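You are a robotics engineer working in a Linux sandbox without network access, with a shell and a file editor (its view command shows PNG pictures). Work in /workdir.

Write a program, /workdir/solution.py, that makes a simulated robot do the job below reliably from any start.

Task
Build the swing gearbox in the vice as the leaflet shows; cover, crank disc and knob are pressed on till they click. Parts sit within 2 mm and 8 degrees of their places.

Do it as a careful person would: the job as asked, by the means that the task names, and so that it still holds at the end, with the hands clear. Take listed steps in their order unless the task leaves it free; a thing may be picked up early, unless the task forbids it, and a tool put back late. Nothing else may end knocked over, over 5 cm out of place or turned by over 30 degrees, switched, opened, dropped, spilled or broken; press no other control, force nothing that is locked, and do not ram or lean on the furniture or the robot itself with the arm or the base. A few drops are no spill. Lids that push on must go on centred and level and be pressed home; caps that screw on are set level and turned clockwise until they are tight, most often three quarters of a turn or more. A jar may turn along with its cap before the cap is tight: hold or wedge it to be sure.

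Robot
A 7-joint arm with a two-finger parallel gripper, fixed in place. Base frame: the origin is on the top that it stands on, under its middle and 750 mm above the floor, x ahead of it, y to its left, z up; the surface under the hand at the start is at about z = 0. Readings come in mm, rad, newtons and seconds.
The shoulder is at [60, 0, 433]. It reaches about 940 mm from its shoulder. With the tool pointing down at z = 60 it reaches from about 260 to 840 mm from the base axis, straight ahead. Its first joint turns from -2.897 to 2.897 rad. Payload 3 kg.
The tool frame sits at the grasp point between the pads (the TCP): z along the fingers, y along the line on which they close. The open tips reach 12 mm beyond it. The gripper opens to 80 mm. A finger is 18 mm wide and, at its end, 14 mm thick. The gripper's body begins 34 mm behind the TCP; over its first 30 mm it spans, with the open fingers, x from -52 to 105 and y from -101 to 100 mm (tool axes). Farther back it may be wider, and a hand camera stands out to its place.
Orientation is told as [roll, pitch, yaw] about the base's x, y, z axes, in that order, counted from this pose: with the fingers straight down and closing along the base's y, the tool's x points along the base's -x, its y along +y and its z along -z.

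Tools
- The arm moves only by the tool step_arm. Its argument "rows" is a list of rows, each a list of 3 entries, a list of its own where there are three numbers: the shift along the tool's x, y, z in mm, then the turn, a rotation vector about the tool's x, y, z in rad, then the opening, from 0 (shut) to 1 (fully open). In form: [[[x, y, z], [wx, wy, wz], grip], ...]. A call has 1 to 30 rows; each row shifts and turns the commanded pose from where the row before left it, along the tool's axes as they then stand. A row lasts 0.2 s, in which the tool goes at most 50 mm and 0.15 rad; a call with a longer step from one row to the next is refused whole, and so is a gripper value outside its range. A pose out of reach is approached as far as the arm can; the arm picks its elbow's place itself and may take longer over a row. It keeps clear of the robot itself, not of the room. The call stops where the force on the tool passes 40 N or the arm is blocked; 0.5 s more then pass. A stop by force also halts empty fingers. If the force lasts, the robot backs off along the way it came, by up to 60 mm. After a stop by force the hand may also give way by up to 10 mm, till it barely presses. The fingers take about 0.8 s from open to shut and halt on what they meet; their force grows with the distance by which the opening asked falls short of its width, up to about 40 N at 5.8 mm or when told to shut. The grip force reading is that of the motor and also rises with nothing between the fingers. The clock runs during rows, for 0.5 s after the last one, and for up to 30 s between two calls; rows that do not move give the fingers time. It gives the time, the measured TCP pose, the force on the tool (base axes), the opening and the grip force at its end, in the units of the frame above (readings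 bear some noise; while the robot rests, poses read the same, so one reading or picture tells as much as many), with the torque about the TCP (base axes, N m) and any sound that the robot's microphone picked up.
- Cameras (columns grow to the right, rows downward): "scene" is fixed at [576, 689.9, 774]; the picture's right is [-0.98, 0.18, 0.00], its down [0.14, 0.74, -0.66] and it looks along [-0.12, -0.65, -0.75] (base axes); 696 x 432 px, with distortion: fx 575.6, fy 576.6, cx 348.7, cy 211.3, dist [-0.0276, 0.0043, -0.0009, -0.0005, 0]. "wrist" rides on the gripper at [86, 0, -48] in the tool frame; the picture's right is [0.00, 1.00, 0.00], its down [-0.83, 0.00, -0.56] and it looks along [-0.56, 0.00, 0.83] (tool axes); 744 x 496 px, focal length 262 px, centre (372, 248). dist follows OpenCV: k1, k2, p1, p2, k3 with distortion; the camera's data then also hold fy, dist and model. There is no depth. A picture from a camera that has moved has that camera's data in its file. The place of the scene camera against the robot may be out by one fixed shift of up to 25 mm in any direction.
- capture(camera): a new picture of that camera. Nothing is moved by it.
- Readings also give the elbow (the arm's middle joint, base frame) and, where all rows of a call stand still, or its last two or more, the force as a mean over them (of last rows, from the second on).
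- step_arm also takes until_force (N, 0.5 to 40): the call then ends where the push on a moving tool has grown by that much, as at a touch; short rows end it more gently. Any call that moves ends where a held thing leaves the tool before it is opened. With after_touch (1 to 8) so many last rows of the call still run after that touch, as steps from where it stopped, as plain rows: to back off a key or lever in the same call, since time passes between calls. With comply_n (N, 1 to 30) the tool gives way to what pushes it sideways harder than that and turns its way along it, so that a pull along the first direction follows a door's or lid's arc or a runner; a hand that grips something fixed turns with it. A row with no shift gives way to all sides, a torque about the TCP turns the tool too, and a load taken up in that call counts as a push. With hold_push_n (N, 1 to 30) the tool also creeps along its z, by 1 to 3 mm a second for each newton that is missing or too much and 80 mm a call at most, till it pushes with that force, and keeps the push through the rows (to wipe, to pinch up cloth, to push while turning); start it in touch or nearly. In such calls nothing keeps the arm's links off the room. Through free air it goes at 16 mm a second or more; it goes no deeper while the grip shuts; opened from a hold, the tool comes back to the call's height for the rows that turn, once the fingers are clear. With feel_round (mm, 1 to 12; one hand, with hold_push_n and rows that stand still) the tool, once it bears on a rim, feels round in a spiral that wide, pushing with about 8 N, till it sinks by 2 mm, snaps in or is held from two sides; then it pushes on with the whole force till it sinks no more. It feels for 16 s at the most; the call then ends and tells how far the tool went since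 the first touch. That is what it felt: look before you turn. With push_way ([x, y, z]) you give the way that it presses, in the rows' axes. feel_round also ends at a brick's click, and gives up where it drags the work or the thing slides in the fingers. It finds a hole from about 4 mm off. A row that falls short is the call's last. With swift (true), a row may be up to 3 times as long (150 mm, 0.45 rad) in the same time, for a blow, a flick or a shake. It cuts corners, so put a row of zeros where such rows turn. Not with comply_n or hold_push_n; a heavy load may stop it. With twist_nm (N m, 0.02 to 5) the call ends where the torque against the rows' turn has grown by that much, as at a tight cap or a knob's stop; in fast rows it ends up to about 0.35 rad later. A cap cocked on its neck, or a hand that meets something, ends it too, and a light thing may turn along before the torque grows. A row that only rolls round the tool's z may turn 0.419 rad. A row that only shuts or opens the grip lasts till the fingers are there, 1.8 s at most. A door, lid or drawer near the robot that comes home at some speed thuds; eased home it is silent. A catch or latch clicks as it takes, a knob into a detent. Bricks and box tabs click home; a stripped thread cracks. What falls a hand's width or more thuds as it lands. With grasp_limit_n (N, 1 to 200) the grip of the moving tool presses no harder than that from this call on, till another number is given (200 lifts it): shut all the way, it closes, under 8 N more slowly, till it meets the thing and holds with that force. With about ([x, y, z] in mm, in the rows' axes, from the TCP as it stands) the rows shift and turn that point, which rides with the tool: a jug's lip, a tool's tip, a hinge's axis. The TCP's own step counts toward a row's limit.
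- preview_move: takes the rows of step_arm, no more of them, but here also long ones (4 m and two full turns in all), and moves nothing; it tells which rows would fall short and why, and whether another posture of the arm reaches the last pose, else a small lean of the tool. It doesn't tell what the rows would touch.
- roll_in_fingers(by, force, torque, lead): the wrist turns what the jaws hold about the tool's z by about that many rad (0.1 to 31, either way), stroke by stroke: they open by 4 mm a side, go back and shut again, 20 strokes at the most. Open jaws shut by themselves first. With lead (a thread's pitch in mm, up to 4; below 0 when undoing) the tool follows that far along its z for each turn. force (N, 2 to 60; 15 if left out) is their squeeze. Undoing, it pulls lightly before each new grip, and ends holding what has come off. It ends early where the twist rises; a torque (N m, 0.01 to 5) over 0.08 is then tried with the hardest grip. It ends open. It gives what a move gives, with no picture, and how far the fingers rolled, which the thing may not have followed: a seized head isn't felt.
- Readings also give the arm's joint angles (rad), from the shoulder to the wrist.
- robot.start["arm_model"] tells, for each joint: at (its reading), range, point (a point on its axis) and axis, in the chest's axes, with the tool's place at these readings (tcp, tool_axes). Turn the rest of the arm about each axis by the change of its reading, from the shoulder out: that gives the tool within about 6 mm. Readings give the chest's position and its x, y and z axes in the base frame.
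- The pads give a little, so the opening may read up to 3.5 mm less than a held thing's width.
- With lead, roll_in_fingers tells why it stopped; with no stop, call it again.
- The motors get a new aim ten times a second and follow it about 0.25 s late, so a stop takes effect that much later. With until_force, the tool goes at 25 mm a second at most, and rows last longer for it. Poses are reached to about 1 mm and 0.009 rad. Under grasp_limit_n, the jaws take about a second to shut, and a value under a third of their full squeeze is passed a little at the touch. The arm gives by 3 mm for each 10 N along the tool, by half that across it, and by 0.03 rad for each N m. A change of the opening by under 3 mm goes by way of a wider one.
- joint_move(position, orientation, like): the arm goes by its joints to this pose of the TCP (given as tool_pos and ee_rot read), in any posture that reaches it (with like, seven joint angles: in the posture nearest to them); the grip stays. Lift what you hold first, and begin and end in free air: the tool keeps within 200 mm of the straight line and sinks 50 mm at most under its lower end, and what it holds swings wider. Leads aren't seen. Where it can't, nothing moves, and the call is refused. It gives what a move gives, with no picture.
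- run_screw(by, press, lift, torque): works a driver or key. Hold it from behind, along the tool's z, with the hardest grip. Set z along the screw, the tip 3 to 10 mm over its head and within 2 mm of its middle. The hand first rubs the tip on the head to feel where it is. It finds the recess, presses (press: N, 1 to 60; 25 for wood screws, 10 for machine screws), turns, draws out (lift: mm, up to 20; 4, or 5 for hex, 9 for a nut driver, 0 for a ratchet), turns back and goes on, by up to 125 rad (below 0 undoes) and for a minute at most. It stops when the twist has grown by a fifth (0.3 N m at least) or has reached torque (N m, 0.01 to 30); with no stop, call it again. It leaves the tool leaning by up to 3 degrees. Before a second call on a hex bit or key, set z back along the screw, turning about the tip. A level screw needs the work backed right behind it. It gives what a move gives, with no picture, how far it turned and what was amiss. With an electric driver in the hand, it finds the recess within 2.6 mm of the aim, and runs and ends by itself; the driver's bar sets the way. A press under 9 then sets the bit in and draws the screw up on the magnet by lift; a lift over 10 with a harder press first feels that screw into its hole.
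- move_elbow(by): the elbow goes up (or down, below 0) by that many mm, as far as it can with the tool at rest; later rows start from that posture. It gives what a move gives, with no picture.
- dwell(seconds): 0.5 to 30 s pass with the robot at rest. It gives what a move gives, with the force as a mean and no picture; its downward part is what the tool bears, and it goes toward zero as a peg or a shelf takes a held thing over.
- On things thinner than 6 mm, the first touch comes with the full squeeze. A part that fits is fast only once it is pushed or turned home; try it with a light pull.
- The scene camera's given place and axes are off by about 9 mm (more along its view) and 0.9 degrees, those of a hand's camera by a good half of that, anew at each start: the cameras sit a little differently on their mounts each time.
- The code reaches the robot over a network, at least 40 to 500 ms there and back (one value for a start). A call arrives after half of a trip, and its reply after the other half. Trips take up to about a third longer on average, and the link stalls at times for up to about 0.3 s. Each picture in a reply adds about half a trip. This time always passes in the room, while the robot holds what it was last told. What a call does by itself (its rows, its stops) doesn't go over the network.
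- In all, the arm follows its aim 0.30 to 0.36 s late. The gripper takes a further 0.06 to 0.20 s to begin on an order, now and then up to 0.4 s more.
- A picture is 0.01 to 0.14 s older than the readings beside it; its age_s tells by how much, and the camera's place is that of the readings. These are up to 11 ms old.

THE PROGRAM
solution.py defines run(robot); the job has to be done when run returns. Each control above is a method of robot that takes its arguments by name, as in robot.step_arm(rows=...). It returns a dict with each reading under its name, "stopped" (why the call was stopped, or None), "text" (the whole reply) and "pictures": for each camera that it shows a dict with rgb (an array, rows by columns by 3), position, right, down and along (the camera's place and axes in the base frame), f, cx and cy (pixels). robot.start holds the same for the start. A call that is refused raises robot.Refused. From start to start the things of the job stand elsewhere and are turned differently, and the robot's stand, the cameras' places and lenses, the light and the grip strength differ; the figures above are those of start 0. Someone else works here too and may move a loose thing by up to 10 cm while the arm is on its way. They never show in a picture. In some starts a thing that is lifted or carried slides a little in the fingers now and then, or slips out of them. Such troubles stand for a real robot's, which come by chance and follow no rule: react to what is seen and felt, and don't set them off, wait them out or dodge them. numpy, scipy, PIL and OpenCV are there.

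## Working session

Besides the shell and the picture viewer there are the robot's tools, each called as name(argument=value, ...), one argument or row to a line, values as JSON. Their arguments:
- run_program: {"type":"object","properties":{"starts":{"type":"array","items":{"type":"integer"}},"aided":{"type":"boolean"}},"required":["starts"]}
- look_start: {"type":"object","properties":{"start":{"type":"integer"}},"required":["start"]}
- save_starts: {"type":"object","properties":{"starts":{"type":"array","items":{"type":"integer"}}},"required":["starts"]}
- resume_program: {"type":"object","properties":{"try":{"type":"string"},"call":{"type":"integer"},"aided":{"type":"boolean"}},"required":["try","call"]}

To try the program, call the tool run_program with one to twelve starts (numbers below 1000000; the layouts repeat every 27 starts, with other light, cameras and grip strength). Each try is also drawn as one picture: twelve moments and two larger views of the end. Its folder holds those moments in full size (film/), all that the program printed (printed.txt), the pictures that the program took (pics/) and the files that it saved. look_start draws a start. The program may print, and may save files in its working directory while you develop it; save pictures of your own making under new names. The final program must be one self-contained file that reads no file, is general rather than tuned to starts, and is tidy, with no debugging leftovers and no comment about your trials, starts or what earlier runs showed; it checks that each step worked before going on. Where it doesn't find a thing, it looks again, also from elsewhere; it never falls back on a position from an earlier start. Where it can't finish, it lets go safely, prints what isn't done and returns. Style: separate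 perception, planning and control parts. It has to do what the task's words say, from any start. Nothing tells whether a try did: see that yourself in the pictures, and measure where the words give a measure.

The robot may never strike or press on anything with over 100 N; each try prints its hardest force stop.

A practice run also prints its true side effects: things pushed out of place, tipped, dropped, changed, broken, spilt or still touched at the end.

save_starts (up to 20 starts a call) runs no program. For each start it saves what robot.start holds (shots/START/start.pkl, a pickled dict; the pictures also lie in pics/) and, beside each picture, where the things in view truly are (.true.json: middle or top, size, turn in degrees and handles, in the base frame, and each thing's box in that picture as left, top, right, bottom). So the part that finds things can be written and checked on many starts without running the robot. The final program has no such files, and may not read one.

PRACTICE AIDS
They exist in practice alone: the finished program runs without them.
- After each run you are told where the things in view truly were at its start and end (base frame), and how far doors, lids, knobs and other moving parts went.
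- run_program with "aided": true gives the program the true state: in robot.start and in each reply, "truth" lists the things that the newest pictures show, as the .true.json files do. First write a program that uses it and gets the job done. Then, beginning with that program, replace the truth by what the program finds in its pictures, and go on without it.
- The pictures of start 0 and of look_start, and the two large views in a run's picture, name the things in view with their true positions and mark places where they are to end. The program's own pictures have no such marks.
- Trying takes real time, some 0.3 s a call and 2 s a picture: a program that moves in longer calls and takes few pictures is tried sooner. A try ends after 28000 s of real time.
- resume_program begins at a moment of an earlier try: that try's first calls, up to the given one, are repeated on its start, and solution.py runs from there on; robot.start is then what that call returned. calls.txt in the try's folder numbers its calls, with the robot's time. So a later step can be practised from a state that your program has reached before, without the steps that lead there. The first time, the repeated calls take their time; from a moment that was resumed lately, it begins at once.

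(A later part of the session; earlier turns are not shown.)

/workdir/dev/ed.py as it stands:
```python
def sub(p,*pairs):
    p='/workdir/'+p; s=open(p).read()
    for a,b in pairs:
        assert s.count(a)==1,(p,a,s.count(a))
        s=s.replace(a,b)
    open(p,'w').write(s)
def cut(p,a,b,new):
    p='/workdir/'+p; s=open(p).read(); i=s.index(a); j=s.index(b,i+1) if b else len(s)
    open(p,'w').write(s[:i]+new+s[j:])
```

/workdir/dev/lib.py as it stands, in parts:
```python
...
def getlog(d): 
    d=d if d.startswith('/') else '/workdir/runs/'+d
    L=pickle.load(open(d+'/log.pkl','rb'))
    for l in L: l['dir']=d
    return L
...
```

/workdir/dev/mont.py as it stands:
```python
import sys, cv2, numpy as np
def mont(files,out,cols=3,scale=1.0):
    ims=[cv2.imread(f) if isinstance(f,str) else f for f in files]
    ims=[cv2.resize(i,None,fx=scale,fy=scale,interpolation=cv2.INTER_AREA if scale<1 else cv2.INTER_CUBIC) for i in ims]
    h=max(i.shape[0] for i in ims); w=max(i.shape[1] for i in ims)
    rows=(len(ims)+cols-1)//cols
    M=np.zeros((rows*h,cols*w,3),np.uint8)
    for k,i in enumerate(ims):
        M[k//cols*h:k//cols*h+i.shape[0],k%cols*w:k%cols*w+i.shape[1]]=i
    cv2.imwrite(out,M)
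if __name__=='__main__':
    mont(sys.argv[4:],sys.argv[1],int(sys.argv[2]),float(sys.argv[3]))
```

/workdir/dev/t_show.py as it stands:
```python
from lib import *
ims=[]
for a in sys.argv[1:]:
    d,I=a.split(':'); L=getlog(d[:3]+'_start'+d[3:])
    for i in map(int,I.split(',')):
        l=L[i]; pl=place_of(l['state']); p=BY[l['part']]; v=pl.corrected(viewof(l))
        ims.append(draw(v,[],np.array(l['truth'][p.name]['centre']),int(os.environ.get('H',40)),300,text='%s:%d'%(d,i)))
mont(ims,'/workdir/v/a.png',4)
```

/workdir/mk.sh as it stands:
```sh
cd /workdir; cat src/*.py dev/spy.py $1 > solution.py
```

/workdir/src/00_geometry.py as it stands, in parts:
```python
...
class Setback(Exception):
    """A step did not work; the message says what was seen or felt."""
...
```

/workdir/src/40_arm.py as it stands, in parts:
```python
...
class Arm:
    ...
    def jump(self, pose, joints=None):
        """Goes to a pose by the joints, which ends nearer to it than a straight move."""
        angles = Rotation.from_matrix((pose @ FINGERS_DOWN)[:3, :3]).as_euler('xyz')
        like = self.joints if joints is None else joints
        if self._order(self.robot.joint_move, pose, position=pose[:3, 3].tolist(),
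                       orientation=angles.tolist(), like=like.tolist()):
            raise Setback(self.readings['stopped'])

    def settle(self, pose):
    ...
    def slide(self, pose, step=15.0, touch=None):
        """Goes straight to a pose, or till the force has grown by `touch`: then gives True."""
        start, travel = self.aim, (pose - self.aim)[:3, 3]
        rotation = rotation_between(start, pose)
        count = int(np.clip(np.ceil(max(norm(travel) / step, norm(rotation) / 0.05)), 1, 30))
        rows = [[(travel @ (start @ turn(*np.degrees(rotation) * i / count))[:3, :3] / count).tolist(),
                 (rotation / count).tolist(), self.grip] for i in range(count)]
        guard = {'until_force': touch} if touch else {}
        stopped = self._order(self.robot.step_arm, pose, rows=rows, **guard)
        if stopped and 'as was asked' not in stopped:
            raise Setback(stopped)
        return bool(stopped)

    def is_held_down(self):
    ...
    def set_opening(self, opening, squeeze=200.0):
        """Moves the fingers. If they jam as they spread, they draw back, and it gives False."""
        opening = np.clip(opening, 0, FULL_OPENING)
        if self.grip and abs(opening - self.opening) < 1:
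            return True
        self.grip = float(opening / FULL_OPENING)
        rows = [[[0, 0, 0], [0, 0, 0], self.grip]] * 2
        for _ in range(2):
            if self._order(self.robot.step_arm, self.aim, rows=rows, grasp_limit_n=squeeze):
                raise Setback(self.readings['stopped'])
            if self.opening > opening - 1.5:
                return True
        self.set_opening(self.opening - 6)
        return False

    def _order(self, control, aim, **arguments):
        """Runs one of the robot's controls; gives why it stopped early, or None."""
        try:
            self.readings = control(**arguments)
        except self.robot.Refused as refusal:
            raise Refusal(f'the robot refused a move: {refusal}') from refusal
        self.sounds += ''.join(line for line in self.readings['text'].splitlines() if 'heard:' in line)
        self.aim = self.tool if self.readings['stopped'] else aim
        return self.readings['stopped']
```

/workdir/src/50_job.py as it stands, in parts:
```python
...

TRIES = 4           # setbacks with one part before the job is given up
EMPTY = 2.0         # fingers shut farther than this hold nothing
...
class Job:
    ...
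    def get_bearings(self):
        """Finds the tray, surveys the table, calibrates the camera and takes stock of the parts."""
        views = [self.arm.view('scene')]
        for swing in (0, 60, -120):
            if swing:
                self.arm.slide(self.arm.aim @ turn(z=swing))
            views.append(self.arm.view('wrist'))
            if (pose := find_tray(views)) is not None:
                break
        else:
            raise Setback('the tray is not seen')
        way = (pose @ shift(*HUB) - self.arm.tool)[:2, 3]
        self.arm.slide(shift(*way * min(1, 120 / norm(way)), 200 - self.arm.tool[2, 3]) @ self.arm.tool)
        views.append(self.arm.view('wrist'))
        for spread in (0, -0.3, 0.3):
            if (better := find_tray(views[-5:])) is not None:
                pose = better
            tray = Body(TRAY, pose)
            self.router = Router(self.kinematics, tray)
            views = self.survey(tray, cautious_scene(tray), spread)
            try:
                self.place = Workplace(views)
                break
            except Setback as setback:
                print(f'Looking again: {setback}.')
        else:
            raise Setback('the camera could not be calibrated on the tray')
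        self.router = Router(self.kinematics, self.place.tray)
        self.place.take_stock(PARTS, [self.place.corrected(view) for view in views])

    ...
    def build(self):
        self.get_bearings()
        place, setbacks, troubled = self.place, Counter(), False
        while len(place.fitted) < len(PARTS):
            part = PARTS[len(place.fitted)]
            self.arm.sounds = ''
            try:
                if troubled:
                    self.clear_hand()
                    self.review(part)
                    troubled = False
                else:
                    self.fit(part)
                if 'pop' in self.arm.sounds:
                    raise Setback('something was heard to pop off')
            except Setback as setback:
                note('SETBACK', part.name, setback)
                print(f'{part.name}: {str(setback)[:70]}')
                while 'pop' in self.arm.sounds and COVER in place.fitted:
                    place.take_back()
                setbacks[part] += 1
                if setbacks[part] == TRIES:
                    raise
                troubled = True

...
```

```bash
cd /workdir && cat > /tmp/e1.py <<'E'
from ed import *
sub('src/50_job.py',('TRIES = 4 ','TRIES = 6 '),('{str(setback)[:70]}','{setback}.'))
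sub('src/40_arm.py',('''        if self._order(self.robot.joint_move, pose, position=pose[:3, 3].tolist(),
                       orientation=angles.tolist(), like=like.tolist()):
            raise Setback(self.readings['stopped'])
''','''        self._order(self.robot.joint_move, pose, position=pose[:3, 3].tolist(),
                    orientation=angles.tolist(), like=like.tolist())
'''),('''        stopped = self._order(self.robot.step_arm, pose, rows=rows, **guard)
        if stopped and 'as was asked' not in stopped:
            raise Setback(stopped)
        return bool(stopped)
''','''        return self._order(self.robot.step_arm, pose, rows=rows, **guard)
'''),('''            if self._order(self.robot.step_arm, self.aim, rows=rows, grasp_limit_n=squeeze):
                raise Setback(self.readings['stopped'])
''','''            self._order(self.robot.step_arm, self.aim, rows=rows, grasp_limit_n=squeeze)
'''),('''controls; gives why it stopped early, or None."""''','''controls; tells whether it ended at a touch that was asked for."""'''),
('''        self.aim = self.tool if self.readings['stopped'] else aim
        return self.readings['stopped']
''','''        stopped = self.readings['stopped']
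        self.aim = self.tool if stopped else aim
        if stopped and 'as was asked' not in stopped:
            raise Setback(stopped.split(';')[0])
        return bool(stopped)
'''))
E
./py /tmp/e1.py; sh mk.sh
```

```text
(no output)
```

run_program(
  starts=[3,28,29,30,31,32,33,34,35,36,37,38],
  aided=true,
)

```text
start 3: the program ran to its end; ended at 546 s after 354 calls; force stops 0; side effects: none; picture: runs/035_start3/film.png
truly, at the start (base frame, mm): thrust washer middle [548.0, 251.0, 20.0], turned -135.0 degrees; crank gear middle [733.0, 182.0, 21.0], turned -93.0 degrees; clutch shaft middle [590.0, 209.0, 42.0], turned -135.0 degrees; worm wheel middle [643.0, 240.0, 20.0], turned -135.0 degrees; clutch spring middle [629.0, 170.0, 20.0], turned -135.0 degrees; gearbox cover middle [431.0, 0.0, 21.0], turned -135.0 degrees; crank disc middle [423.0, 211.0, 8.0], turned 119.0 degrees; pull knob middle [627.0, 97.0, 11.0], turned 161.0 degrees; gearbox housing middle [500.0, 125.0, 35.0], turned -135.0 degrees; gearbox tray middle [506.0, 131.0, 11.0], turned -135.0 degrees
truly, at the end (base frame, mm): gearbox cover middle [505.0, 130.0, 67.0], turned -135.0 degrees; crank disc middle [497.0, 122.0, 76.0], turned -134.0 degrees; pull knob middle [513.0, 139.0, 90.0], turned 157.0 degrees; gearbox housing middle [499.0, 124.0, 35.0], turned -135.0 degrees; gearbox tray middle [506.0, 131.0, 11.0], turned -135.0 degrees
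crank disc: it is no longer where it was.
pull knob: the held thing left the tool.
The gearbox is built.

start 28: the program ran to its end; ended at 463 s after 317 calls; force stops 0; side effects: none; picture: runs/035_start28/film.png
truly, at the start (base frame, mm): thrust washer middle [385.0, 160.0, 20.0], turned 0.0 degrees; crank gear middle [579.0, 79.0, 21.0], turned 89.0 degrees; clutch shaft middle [385.0, 220.0, 42.0], turned 0.0 degrees; worm wheel middle [325.0, 235.0, 20.0], turned 0.0 degrees; clutch spring middle [385.0, 275.0, 20.0], turned 0.0 degrees; gearbox cover middle [645.0, 255.0, 21.0], turned 0.0 degrees; crank disc middle [708.0, 265.0, 19.0], turned -140.0 degrees; pull knob middle [700.0, 160.0, 19.0], turned 167.0 degrees; gearbox housing middle [508.0, 215.0, 35.0], turned 0.0 degrees; gearbox tray middle [500.0, 215.0, 11.0], turned 0.0 degrees
truly, at the end (base frame, mm): gearbox cover middle [500.0, 215.0, 67.0], turned 0.0 degrees; crank disc middle [511.0, 215.0, 76.0], turned 0.0 degrees; pull knob middle [487.0, 214.0, 90.0], turned 146.0 degrees; gearbox housing middle [508.0, 215.0, 35.0], turned 0.0 degrees; gearbox tray middle [500.0, 215.0, 11.0], turned 0.0 degrees
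The gearbox is built.

start 29: the program ran to its end; ended at 551 s after 319 calls; force stops 0; side effects: none; picture: runs/035_start29/film.png
truly, at the start (base frame, mm): thrust washer middle [583.0, 286.0, 20.0], turned -135.0 degrees; crank gear middle [658.0, 382.0, 27.0], turned 56.0 degrees; clutch shaft middle [626.0, 244.0, 42.0], turned -135.0 degrees; worm wheel middle [679.0, 276.0, 20.0], turned -135.0 degrees; clutch spring middle [665.0, 205.0, 20.0], turned -135.0 degrees; gearbox cover middle [467.0, 35.0, 21.0], turned -135.0 degrees; crank disc middle [332.0, 17.0, 8.0], turned 170.0 degrees; pull knob middle [562.0, 109.0, 19.0], turned -127.0 degrees; gearbox leaflet middle [698.0, -90.0, 133.0], turned -135.0 degrees; gearbox housing middle [535.0, 160.0, 35.0], turned -135.0 degrees; gearbox tray middle [541.0, 166.0, 11.0], turned -135.0 degrees; blue work shorts middle [272.0, -209.0, 29.0], its own corners (two of the hem, then the upper outer ends) [[216.0, -217.0, 2.0], [291.0, -278.0, 1.0], [291.0, -285.0, 35.0], [211.0, -271.0, 1.0]], the middle of its top edge [343.0, -264.0, 55.0], 24% lying open
truly, at the end (base frame, mm): gearbox cover middle [540.0, 165.0, 67.0], turned -135.0 degrees; crank disc middle [531.0, 157.0, 76.0], turned -134.0 degrees; pull knob middle [548.0, 174.0, 90.0], turned -83.0 degrees; gearbox housing middle [534.0, 159.0, 35.0], turned -135.0 degrees; gearbox tray middle [541.0, 166.0, 11.0], turned -135.0 degrees
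The gearbox is built.

start 30: the program ran to its end; ended at 509 s after 331 calls; force stops 0; side effects: none; picture: runs/035_start30/film.png
truly, at the start (base frame, mm): thrust washer middle [548.0, 251.0, 20.0], turned -135.0 degrees; crank gear middle [733.0, 182.0, 21.0], turned -94.0 degrees; clutch shaft middle [590.0, 208.0, 42.0], turned -135.0 degrees; worm wheel middle [644.0, 240.0, 20.0], turned -135.0 degrees; clutch spring middle [629.0, 170.0, 20.0], turned -135.0 degrees; gearbox cover middle [431.0, 0.0, 21.0], turned -135.0 degrees; crank disc middle [423.0, 211.0, 8.0], turned 119.0 degrees; pull knob middle [627.0, 97.0, 11.0], turned 161.0 degrees; gearbox housing middle [500.0, 125.0, 35.0], turned -135.0 degrees; gearbox leaflet middle [699.0, -66.0, 133.0], turned -139.0 degrees; gearbox tray middle [506.0, 131.0, 11.0], turned -135.0 degrees; blue work shorts middle [237.0, -244.0, 29.0], its own corners (two of the hem, then the upper outer ends) [[180.0, -252.0, 2.0], [256.0, -313.0, 1.0], [256.0, -321.0, 35.0], [176.0, -306.0, 1.0]], the middle of its top edge [308.0, -299.0, 55.0], 24% lying open
truly, at the end (base frame, mm): clutch shaft middle [514.0, 139.0, 60.0], turned -135.0 degrees; gearbox cover middle [505.0, 130.0, 67.0], turned -135.0 degrees; crank disc middle [497.0, 122.0, 76.0], turned -136.0 degrees; pull knob middle [514.0, 139.0, 90.0], turned 136.0 degrees; gearbox housing middle [499.0, 124.0, 35.0], turned -135.0 degrees; gearbox tray middle [506.0, 131.0, 11.0], turned -135.0 degrees
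crank disc: it is no longer where it was.
The gearbox is built.

start 31: the program ran to its end; ended at 486 s after 347 calls; force stops 0; side effects: none; picture: runs/035_start31/film.png
truly, at the start (base frame, mm): thrust washer middle [385.0, 160.0, 20.0], turned 0.0 degrees; crank gear middle [619.0, 336.0, 26.0], turned 33.0 degrees; clutch shaft middle [385.0, 220.0, 42.0], turned 0.0 degrees; worm wheel middle [325.0, 235.0, 20.0], turned 0.0 degrees; clutch spring middle [385.0, 275.0, 20.0], turned 0.0 degrees; gearbox cover middle [645.0, 255.0, 21.0], turned 0.0 degrees; crank disc middle [709.0, 305.0, 21.0], turned -68.0 degrees; pull knob middle [679.0, 100.0, 11.0], turned 131.0 degrees; gearbox housing middle [508.0, 215.0, 35.0], turned 0.0 degrees
truly, at the end (base frame, mm): gearbox cover middle [500.0, 215.0, 67.0], turned 0.0 degrees; crank disc middle [511.0, 215.0, 76.0], turned 4.0 degrees; pull knob middle [487.0, 215.0, 90.0], turned 151.0 degrees; gearbox housing middle [508.0, 215.0, 35.0], turned 0.0 degrees; gearbox tray middle [500.0, 215.0, 11.0], turned 0.0 degrees
crank gear: the held thing left the tool.
crank gear: the held thing left the tool.
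The gearbox is built.

start 32: the program ran to its end; ended at 408 s after 294 calls; force stops 0; side effects: none; picture: runs/035_start32/film.png
truly, at the start (base frame, mm): thrust washer middle [583.0, 286.0, 20.0], turned -135.0 degrees; crank gear middle [445.0, 238.0, 21.0], turned -170.0 degrees; clutch shaft middle [626.0, 244.0, 42.0], turned -135.0 degrees; worm wheel middle [679.0, 276.0, 20.0], turned -135.0 degrees; clutch spring middle [665.0, 205.0, 20.0], turned -135.0 degrees; gearbox cover middle [467.0, 35.0, 21.0], turned -135.0 degrees; crank disc middle [667.0, 100.0, 6.0], turned 50.0 degrees; pull knob middle [533.0, 332.0, 11.0], turned -47.0 degrees; gearbox housing middle [535.0, 160.0, 35.0], turned -135.0 degrees; gearbox tray middle [541.0, 166.0, 11.0], turned -135.0 degrees
truly, at the end (base frame, mm): gearbox cover middle [541.0, 166.0, 67.0], turned -135.0 degrees; crank disc middle [533.0, 158.0, 76.0], turned -134.0 degrees; pull knob middle [550.0, 175.0, 90.0], turned -60.0 degrees; gearbox housing middle [535.0, 160.0, 35.0], turned -135.0 degrees; gearbox tray middle [541.0, 166.0, 11.0], turned -135.0 degrees
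The gearbox is built.

start 33: the program ran to its end; ended at 410 s after 275 calls; force stops 0; side effects: none; picture: runs/035_start33/film.png
truly, at the start (base frame, mm): thrust washer middle [335.0, 210.0, 20.0], turned 0.0 degrees; crank gear middle [283.0, 347.0, 31.0], turned -36.0 degrees; clutch shaft middle [335.0, 270.0, 42.0], turned 0.0 degrees; worm wheel middle [275.0, 285.0, 20.0], turned 0.0 degrees; clutch spring middle [335.0, 325.0, 20.0], turned 0.0 degrees; gearbox cover middle [595.0, 305.0, 21.0], turned 0.0 degrees; crank disc middle [720.0, 193.0, 8.0], turned -112.0 degrees; pull knob middle [536.0, 414.0, 11.0], turned -45.0 degrees; gearbox housing middle [458.0, 265.0, 35.0], turned 0.0 degrees; gearbox tray middle [450.0, 265.0, 11.0], turned 0.0 degrees; gearbox leaflet middle [384.0, 565.0, 133.0], turned -5.0 degrees
truly, at the end (base frame, mm): clutch shaft middle [437.0, 265.0, 60.0], turned -10.0 degrees; gearbox cover middle [450.0, 265.0, 67.0], turned 0.0 degrees; crank disc middle [461.0, 265.0, 76.0], turned -1.0 degrees; pull knob middle [437.0, 265.0, 90.0], turned -65.0 degrees; gearbox housing middle [458.0, 265.0, 35.0], turned 0.0 degrees; gearbox tray middle [450.0, 265.0, 11.0], turned 0.0 degrees
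The gearbox is built.

start 34: the program ran to its end; ended at 431 s after 300 calls; force stops 0; side effects: none; picture: runs/035_start34/film.png
truly, at the start (base frame, mm): thrust washer middle [385.0, 160.0, 20.0], turned 0.0 degrees; crank gear middle [251.0, 107.0, 21.0], turned 140.0 degrees; clutch shaft middle [385.0, 220.0, 42.0], turned 0.0 degrees; worm wheel middle [325.0, 235.0, 20.0], turned 0.0 degrees; clutch spring middle [385.0, 275.0, 20.0], turned 0.0 degrees; gearbox cover middle [645.0, 255.0, 21.0], turned 0.0 degrees; crank disc middle [772.0, 181.0, 8.0], turned -84.0 degrees; pull knob middle [493.0, 374.0, 11.0], turned 54.0 degrees
truly, at the end (base frame, mm): clutch shaft middle [487.0, 214.0, 60.0], turned -47.0 degrees; gearbox cover middle [500.0, 215.0, 67.0], turned 0.0 degrees; crank disc middle [511.0, 215.0, 76.0], turned -3.0 degrees; pull knob middle [487.0, 214.0, 90.0], turned 22.0 degrees; gearbox housing middle [508.0, 215.0, 35.0], turned 0.0 degrees; gearbox tray middle [500.0, 215.0, 11.0], turned 0.0 degrees
The gearbox is built.

start 35: the program ran to its end; ended at 552 s after 323 calls; force stops 0; side effects: none; picture: runs/035_start35/film.png
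truly, at the start (base frame, mm): thrust washer middle [565.0, -210.0, 20.0], turned -180.0 degrees; crank gear middle [516.0, -393.0, 21.0], turned 81.0 degrees; clutch shaft middle [565.0, -270.0, 42.0], turned -180.0 degrees; worm wheel middle [625.0, -285.0, 20.0], turned -180.0 degrees; clutch spring middle [565.0, -325.0, 20.0], turned 180.0 degrees; gearbox cover middle [305.0, -305.0, 21.0], turned 180.0 degrees; crank disc middle [387.0, -182.0, 18.0], turned -96.0 degrees; pull knob middle [354.0, -252.0, 19.0], turned 100.0 degrees; gearbox housing middle [442.0, -265.0, 35.0], turned 180.0 degrees; gearbox tray middle [450.0, -265.0, 11.0], turned 180.0 degrees
truly, at the end (base frame, mm): crank gear middle [439.0, -265.0, 56.0], turned 101.0 degrees; clutch shaft middle [464.0, -265.0, 60.0], turned 170.0 degrees; gearbox cover middle [450.0, -265.0, 67.0], turned -180.0 degrees; crank disc middle [421.0, -217.0, 19.0], turned 113.0 degrees; pull knob middle [354.0, -252.0, 19.0], turned 100.0 degrees; gearbox housing middle [442.0, -265.0, 35.0], turned -180.0 degrees; gearbox tray middle [450.0, -265.0, 11.0], turned -180.0 degrees
crank disc: the held thing left the tool.
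crank disc: the fingers cannot get at it.
crank disc: the fingers cannot get at it.
crank disc: the fingers cannot get at it.
crank disc: the fingers cannot get at it.
crank disc: the fingers cannot get at it.
Giving up: the fingers cannot get at it.
Not fitted: crank disc, pull knob.

start 36: the program ran to its end; ended at 559 s after 321 calls; force stops 0; side effects: none; picture: runs/035_start36/film.png
truly, at the start (base frame, mm): thrust washer middle [583.0, 286.0, 20.0], turned -135.0 degrees; crank gear middle [739.0, 262.0, 33.0], turned 162.0 degrees; clutch shaft middle [626.0, 244.0, 42.0], turned -135.0 degrees; worm wheel middle [679.0, 276.0, 20.0], turned -135.0 degrees; clutch spring middle [665.0, 205.0, 20.0], turned -135.0 degrees; gearbox cover middle [467.0, 35.0, 21.0], turned -135.0 degrees; crank disc middle [648.0, 118.0, 13.0], turned -162.0 degrees; pull knob middle [519.0, 317.0, 11.0], turned 176.0 degrees; gearbox leaflet middle [681.0, -84.0, 133.0], turned -130.0 degrees; blue work shorts middle [272.0, -209.0, 29.0], its own corners (two of the hem, then the upper outer ends) [[216.0, -217.0, 2.0], [291.0, -278.0, 1.0], [291.0, -285.0, 35.0], [211.0, -271.0, 1.0]], the middle of its top edge [343.0, -263.0, 55.0], 24% lying open; gearbox housing middle [535.0, 160.0, 35.0], turned -135.0 degrees; gearbox tray middle [541.0, 166.0, 11.0], turned -135.0 degrees
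truly, at the end (base frame, mm): gearbox cover middle [540.0, 165.0, 67.0], turned -135.0 degrees; crank disc middle [532.0, 158.0, 76.0], turned -133.0 degrees; pull knob middle [549.0, 175.0, 90.0], turned 161.0 degrees; gearbox housing middle [534.0, 159.0, 35.0], turned -135.0 degrees; gearbox tray middle [541.0, 166.0, 11.0], turned -135.0 degrees
The gearbox is built.

start 37: the program ran to its end; ended at 434 s after 295 calls; force stops 0; side effects: none; picture: runs/035_start37/film.png
truly, at the start (base frame, mm): thrust washer middle [335.0, 210.0, 20.0], turned 0.0 degrees; crank gear middle [362.0, 149.0, 27.0], turned -123.0 degrees; clutch shaft middle [335.0, 270.0, 42.0], turned 0.0 degrees; worm wheel middle [275.0, 285.0, 20.0], turned 0.0 degrees; clutch spring middle [335.0, 325.0, 20.0], turned 0.0 degrees; gearbox cover middle [595.0, 305.0, 21.0], turned 0.0 degrees; crank disc middle [537.0, 387.0, 8.0], turned 0.0 degrees; pull knob middle [681.0, 285.0, 11.0], turned -90.0 degrees; gearbox housing middle [458.0, 265.0, 35.0], turned 0.0 degrees; gearbox tray middle [450.0, 265.0, 11.0], turned 0.0 degrees; gearbox leaflet middle [522.0, 537.0, 133.0], turned -5.0 degrees
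truly, at the end (base frame, mm): clutch shaft middle [437.0, 264.0, 60.0], turned -10.0 degrees; gearbox cover middle [450.0, 265.0, 67.0], turned 0.0 degrees; crank disc middle [461.0, 264.0, 76.0], turned 0.0 degrees; pull knob middle [437.0, 264.0, 90.0], turned -80.0 degrees; gearbox housing middle [458.0, 265.0, 35.0], turned 0.0 degrees; gearbox tray middle [450.0, 265.0, 11.0], turned 0.0 degrees
The gearbox is built.

start 38: the program ran to its end; ended at 413 s after 297 calls; force stops 0; side effects: none; picture: runs/035_start38/film.png
truly, at the start (base frame, mm): thrust washer middle [583.0, 286.0, 20.0], turned -135.0 degrees; crank gear middle [651.0, 53.0, 21.0], turned -125.0 degrees; clutch shaft middle [626.0, 244.0, 42.0], turned -135.0 degrees; worm wheel middle [679.0, 276.0, 20.0], turned -135.0 degrees; clutch spring middle [665.0, 205.0, 20.0], turned -135.0 degrees; gearbox cover middle [467.0, 35.0, 21.0], turned -135.0 degrees; crank disc middle [430.0, 239.0, 6.0], turned 141.0 degrees; pull knob middle [369.0, 32.0, 24.0], turned 151.0 degrees; gearbox housing middle [535.0, 160.0, 35.0], turned -135.0 degrees; gearbox tray middle [541.0, 166.0, 11.0], turned -135.0 degrees; gearbox leaflet middle [754.0, -66.0, 133.0], turned -134.0 degrees; blue work shorts middle [272.0, -209.0, 29.0], its own corners (two of the hem, then the upper outer ends) [[216.0, -217.0, 2.0], [291.0, -278.0, 1.0], [291.0, -285.0, 35.0], [211.0, -271.0, 1.0]], the middle of its top edge [343.0, -264.0, 55.0], 24% lying open
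truly, at the end (base frame, mm): clutch shaft middle [550.0, 175.0, 60.0], turned -135.0 degrees; gearbox cover middle [541.0, 166.0, 67.0], turned -135.0 degrees; crank disc middle [533.0, 158.0, 76.0], turned -135.0 degrees; pull knob middle [550.0, 175.0, 90.0], turned -124.0 degrees; gearbox housing middle [535.0, 160.0, 35.0], turned -135.0 degrees; gearbox tray middle [541.0, 166.0, 11.0], turned -135.0 degrees
The gearbox is built.
```

```bash
cd /workdir; ./py t_sum.py 035
```

```text
035_start28 n 8 xy 1.6 z 0.0..1.2 tilt 0 yaw 0 | thr 0 insp -0.7 pre 0.7 0.6 blue 0.88 snaps 3 F 10 ARM 99
035_start29 n 8 xy 1.1 z 0.0..1.2 tilt 0 yaw 1 | thr 0 insp -0.8 pre 0.6 1.0 blue 0.83 snaps 3 F 2 ARM 99
035_start3 n 8 xy 1.0 z 0.0..1.2 tilt 0 yaw 1 | thr 0 insp -0.8 pre -4.3 1.6 blue 0.83 snaps 3 F 11 ARM 99
      # SETBACK crank disc it is no longer where it was
      # SETBACK pull knob the held thing left the tool
035_start30 n 8 xy 0.2 z 0.0..1.2 tilt 0 yaw 1 | thr 0 insp -0.7 pre -6.7 1.0 blue 0.93 snaps 3 F 12 ARM 99
      # SETBACK crank disc it is no longer where it was
035_start31 n 8 xy 0.2 z 0.0..1.2 tilt 0 yaw 4 | thr 0 insp -0.7 pre 1.6 1.1 blue 0.88 snaps 3 F 7 ARM 99
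      # SETBACK crank gear the held thing left the tool
      # SETBACK crank gear the held thing left the tool
      # SAG [[2.4, 2.0], [2.5, 2.1], [2.4, 2.1], [0.9, 5.8], [1.3, 8.3], [1.1, 10.1], [0.5, 13.0]]
      # SAG [[1.0, 0.0], [1.0, 1.8], [-0.3, 3.0], [-0.5, 6.1]]
      # SAG [[0.3, 2.2], [0.8, 2.2], [0.8, 2.2], [-1.4, 5.1]]
      # SAG [[2.2, 0.0], [1.8, 0.0], [1.6, 2.0], [-0.5, 7.2], [0.7, 9.4], [-0.7, 10.1]]
035_start32 n 8 xy 1.0 z 0.0..1.2 tilt 0 yaw 1 | thr 0 insp -0.8 pre 1.4 1.0 blue 0.86 snaps 3 F 3 ARM 99
035_start33 n 8 xy 1.0 z 0.0..1.2 tilt 0 yaw 1 | thr 0 insp -0.9 pre 1.6 0.5 blue 0.89 snaps 3 F 4 ARM 99
035_start34 n 8 xy 1.2 z 0.0..1.2 tilt 0 yaw 3 | thr 0 insp -0.4 pre 1.1 0.6 blue 0.86 snaps 3 F 2 ARM 99
      # SAG [[1.0, 0.0], [0.3, 1.8], [-0.1, 1.9], [-1.3, 5.9], [-1.3, 5.9], [-1.9, 9.9]]
      # SAG [[2.2, 0.0], [1.6, 2.7], [0.8, 3.8], [0.3, 5.8]]
035_start35 n 6 xy 0.8 z 0.0..1.2 tilt 0 yaw 0 | thr -2 insp -0.8 pre 1.8 0.9 blue 0.92 snaps 1 F 3 ARM 99
      # SAG [[1.2, 0.0], [0.7, 2.7], [1.3, 3.6], [-0.5, 6.2]]
      # SAG [[-1.7, 0.0], [-1.7, 2.2], [-1.9, 4.0], [-0.9, 6.6]]
      # SETBACK crank disc the held thing left the tool
      # SETBACK crank disc the fingers cannot get at it
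      # SETBACK crank disc the fingers cannot get at it
      # SETBACK crank disc the fingers cannot get at it
      # SETBACK crank disc the fingers cannot get at it
      # SETBACK crank disc the fingers cannot get at it
035_start36 n 8 xy 1.0 z 0.0..1.2 tilt 0 yaw 2 | thr 0 insp -0.9 pre 1.6 1.2 blue 0.85 snaps 3 F 11 ARM 99
      # SAG [[1.5, 0.0], [0.8, 2.0], [0.7, 2.0], [-0.6, 5.6], [-0.7, 6.3], [-1.8, 10.2]]
035_start37 n 8 xy 1.0 z 0.0..1.2 tilt 0 yaw 0 | thr 0 insp -0.5 pre 1.8 0.9 blue 0.88 snaps 3 F 4 ARM 99
      # SAG [[0.7, 0.0], [-0.0, 1.6], [-0.0, 1.7], [-1.3, 6.1], [-0.7, 7.2], [-1.2, 8.6]]
035_start38 n 8 xy 1.0 z 0.0..1.2 tilt 0 yaw 0 | thr 0 insp -0.7 pre 1.0 0.9 blue 0.87 snaps 3 F 5 ARM 99
```

```bash
cd /workdir && cat dev/t_slip.py; ./py t_slip.py 033 034 035; grep -h -B3 "w 0.0 .*left the tool" runs/03[345]_*/notes.txt | grep -v png | cut -c1-110; ./py - <<'E'
from lib import *
L=getlog('035_start35'); print([(i,l['truth']['crank disc'].get('tilt')) for i,l in enumerate(L) if 'locate/look' in l['tag'] and l['part']=='crank disc'])
E
```

```text
from lib import *
for d in sorted(os.path.basename(d) for a in sys.argv[1:] for d in glob.glob('/workdir/runs/'+a+'*')):
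    L=getlog(d); last=None
    for i,l in enumerate(L):
        s=l['state']
        if not s or not s['part']: continue
        p=BY[s['part']]; T=toolof(l['read']); b=Body(p.shape,T@s['held']); t=l['truth'].get(p.name)
        if not t or t['n']!=l['n']: continue
        e=(t['centre']-boxc(b))@T[:3,:3]; dt=t.get('tilt',0)-tilt_of(b.pose)
        if norm(e)>2.2 or abs(dt)>4.5: print(d,i,p.name,l['tag'],e.round(1),t.get('tilt'),'%.0f'%tilt_of(b.pose),l['read']['grip_width'],l['read']['grip_force'])
033_start8 80 pull knob fetch/lift/look [ 2.3 -0.4 -1.5] 93 90 15.4 30.1
033_start8 81 pull knob fetch/set_down/look [ 2.1 -0.1 -1.3] 3 0 15.4 30.0
034_start2 88 pull knob fetch/grip/look [ 0.7 -0.6 -2.4] 93 90 15.6 39.2
034_start3 43 clutch spring thread/look [-0.2  0.3 -3.1] 0 0 10.5 18.2
035_start29 80 pull knob fetch/lift/look [ 2.   0.1 -1.5] 93 90 15.3 20.5
035_start3 9 thrust washer fetch/grip/look [ 0.7  0.4 -0.3] 7 0 14.3 25.1
035_start3 10 thrust washer bring/lift/look [ 0.8 -0.1 -0. ] 7 0 14.3 24.9
035_start31 61 clutch shaft bring/lift/look [-0.2 -0.2  2.3] 0 0 5.1 34.1
035_start31 62 clutch shaft bring/look [ 0.4 -0.3  2.5] 0 0 5.1 33.9
035_start31 83 gearbox cover bring/look [0.1 0.2 3. ] 1 0 49.2 33.0
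035_start31 94 crank disc bring/look [0.6 0.4 2.2] 1 0 20.5 34.0
035_start31 95 crank disc thread/look [ 0.5 -0.2  2.3] 1 0 20.5 34.4
035_start32 29 clutch shaft thread/look [-0.7  0.  -2.2] 0 0 5.0 38.1
035_start33 19 crank gear fetch/grip/look [-1.6 -0.3 -1.5] 11 12 12.2 23.1
035_start35 43 clutch spring thread/look [ 0.9 -0.3 -4.7] 0 0 10.6 21.0
035_start35 49 gearbox cover bring/look [ 0.3 -0.4  6.4] 0 0 48.9 19.8
035_start36 65 crank disc fetch/grip/look [-0.9  0.2 -0.1] 54 60 20.8 23.6
035_start36 66 crank disc fetch/lift/look [-1.   0.2 -1.5] 54 60 20.8 24.0
035_start36 67 crank disc fetch/set_down/look [-0.6  0.1 -0.2] 4 10 20.8 23.9
133 216s bring/lift/slide [-113.2   60.7   63.3] y-150 F [ 0. -0. -1.] w 10.7 q3 0.0 
135 218s bring/go/swing_to/jump [-113.    59.9   93.4] y-150 F [ 1. -0. -0.] w 10.7 q3 0.0 
136 220s bring/go/swing_to/jump [-12.9   0.2 115.1] y-150 F [1. 0. 1.] w 0.0 q3 0.0 the held thing left the to
--
227 338s bring/lift/draw_out/slide [  -2.2 -220.6   52.1] y-66 F [-1.  0.  0.] w 20.9 q3 -0.0 
229 342s bring/go/swing_to/swing_to/jump [ -12.1 -111.7   77.3] y-148 F [ 0. -0. -0.] w 20.9 q3 0.0 
230 344s bring/go/swing_to/swing_to/jump [ 10.7  -0.1 104.5] y130 F [ 0.  1. -1.] w 0.0 q3 -0.0 the held thing
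--
292 437s bring/lift/draw_out/slide [  -1.2 -223.4   55.3] y115 F [ 0.  1. -1.] w 15.8 q3 0.0 
294 440s bring/go/swing_to/jump [-12.4   0.9 121. ] y90 F [-1. -2.  1.] w 0.0 q3 -0.0 the held thing left the 
--
116 179s bring/lift/draw_out/slide [   1.5 -219.3   75.3] y60 F [0. 0. 0.] w 6.8 q3 0.0 
118 181s bring/go/swing_to/jump [   0.9 -218.5  134.4] y60 F [ 1. -0.  0.] w 6.8 q3 0.0 
119 183s bring/go/swing_to/jump [ 10.9   0.5 134.1] y90 F [ 0. -0. -0.] w 0.0 q3 0.0 the held thing left the t
--
# free spot 0.00 [   0. -220.] 45.00
201 267s fetch/set_down/go/swing_to/jump [ 62.9 -83.6  95.2] y-90 F [ 0. -0. -0.] w 21.2 q3 -0.0 
202 270s fetch/set_down/go/swing_to/swing_to/jump [  11.3 -106.8   98.3] y165 F [ 1. -0.  1.] w 0.0 q3 0.0 the
[(54, 14), (55, 14), (56, 14), (67, 90), (68, 90), (69, 90), (70, 90), (71, 90), (72, 90), (80, 90), (81, 90), (82, 90), (90, 90), (91, 90), (92, 90), (100, 90), (101, 90), (102, 90), (110, 90), (111, 90), (112, 90)]
```

```bash
cd /workdir && H=50 ./py t_show.py 03535:67,70,71,72; cat dev/t_plan.py | head -40; cat dev/resume.py
```

```text
from lib import *
TR=pickle.load(open('true.pkl','rb'))
for d in (DS[int(sys.argv[1])::2] if len(sys.argv[1])==1 else sys.argv[1:]):
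    n=int(d[9:]); L,scene,rack,cast=dataset(d); vice,tray=scene[:2]; R=Router(Kinematics(shot(n)),tray); poses={p:TR[d,p.name] for p in PARTS}; o=''; t0=time.time()
    q=np.array(L[4]['read']['joint angles'])
    for p in PARTS:
        sc=[Body(k.shape,P) for k,P in poses.items() if k is not p]+scene; o+=' |'+p.name.split()[1][:3]
        for it in range(4):
            t=time.time(); g=fitting_grasp(p,poses[p],vice,R,sc) or turning_grasp(p,poses[p],vice,R,sc)
            if g is None: o+=' NONE'; break
            held=inv(g.tool)@g.part_pose
            try:
                q=R.route(q,way_in(g.tool),g.opening,np.zeros((0,3)),sc+[Body(p.shape,poses[p])])[-1][1]
                q=R.kinematics.solve(shift(z=35)@g.tool,q)
                goal=fitting_pose(p,vice,p.hover)@inv(held) if g.for_fitting else shift(z=20)@free_spot(p,held,tray,R,sc)
                q=R.route(q,[goal,shift(z=-20)@goal],g.width,carry(held,p.shape.points),sc)[-1][1]
            except Setback as e:
                o+=' '+str(e); f=e.__traceback__.tb_next.tb_frame.f_locals
                if 'ways' in f:
                    print(n,f['joints'],f['last'],f['start'][:3,3],f['goal'][:3,3])
                    for w in f['ways']() if f['last'] is not None else (): Q=[f['joints'],*(x for _,x in w),f['last']]; print([None if x is None else '%.1f,%.1f,%.0f'%(x[2],x[6],f['room'](x)) for x in Q],[f['free'](a,b) for a,b in zip(Q,Q[1:]) if a is not None and b is not None])
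                break
            if g.for_fitting: o+=' o%.0f y%.0f'%(g.opening-g.width,yaw_of(inv(vice.pose)@goal)); break
            P=shift(z=-20)@goal@held; tl=tilt_of(P); o+=' [T%.0f>%.0f p%.0f/%.0f w%.0f L%.0f r%.1f d%.1f %.0fs]'%(tilt_of(poses[p]),tl,180-tilt_of(g.tool),180-tilt_of(goal),*pinch(p,inv(held)),hand_room(g.tool,g.opening,sc),carry(P,p.shape.points)[:,2].min()-tray.pose[2,3],time.time()-t)
            if tl<35: poses[p]=shift(*P[:2,3],tray.pose[2,3])@turn(z=np.random.rand()*360)
            else:
                a=P[:3,2]; P=shift(*P[:3,3])@turn(z=np.degrees(np.arctan2(a[1],a[0])))@turn(y=90); poses[p]=shift(z=tray.pose[2,3]-carry(P,p.shape.points)[:,2].min())@P
        poses[p]=vice.pose@shift(*p.seat)
    print(n,o,'%.0fs'%(time.time()-t0))


def resumed(robot,run_name):
    """A Job in the state that the last capture at or before this call logged."""
    NOW=robot.dwell(seconds=0.5)['time_s']-0.6
    C=[l.split() for l in open(f'/workdir/runs/{run_name}/calls.txt') if l[0].isdigit() and 'capture' in l]
    call=int(min(C[::-1],key=lambda c:abs(float(c[1])-NOW))[0]); note('resumed at',call)
    L=[l for l in _pk.load(open(f'/workdir/runs/{run_name}/log.pkl','rb')) if l['n']<=call]; s=L[-1]['state']
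    n=int(run_name.split('start')[1].split('_')[0]); by={p.name:p for p in PARTS}
    try: st=_pk.load(open(f'/workdir/runs/{run_name}/start.pkl','rb'))
    except OSError: st=_pk.load(open(f'/workdir/shots/{n}/start.pkl','rb'))
    spy=Spy(robot); spy.start=st; job=Job(spy)
    job.arm.readings=spy.dwell(seconds=0.5); job.arm.aim=job.arm.tool
    job.arm.grip=0.0 if s['part'] else job.arm.opening/80
    pl=job.place=Workplace.__new__(Workplace)
    pl.tray,pl.vice,pl.mount,pl.cast=Body(TRAY,s['tray']),Body(VICE,s['vice']),s['mount'],s['cast']
    pl.obstacles=[Body(ROOM,s['tray']),Body(STAND,np.eye(4)),Body(LEAFLET,s['leaflet'])]
    pl.poses={by[k]:v for k,v in s['poses'].items()}; pl.doubtful=set(by[k] for k in s.get('doubtful',()))
    job.router=Router(job.kinematics,pl.tray); job.part=s['part'] and by[s['part']]; job.held=s['held']; pl.fitted=[by[k] for k in s['fitted']]
    return job,spy
def run(robot):
    job,spy=resumed(robot,FROM)
    try: experiment(job,spy)
    except Exception: note(_tb.format_exc()); raise
    finally: _pk.dump(spy.log,open('log.pkl','wb'))
```

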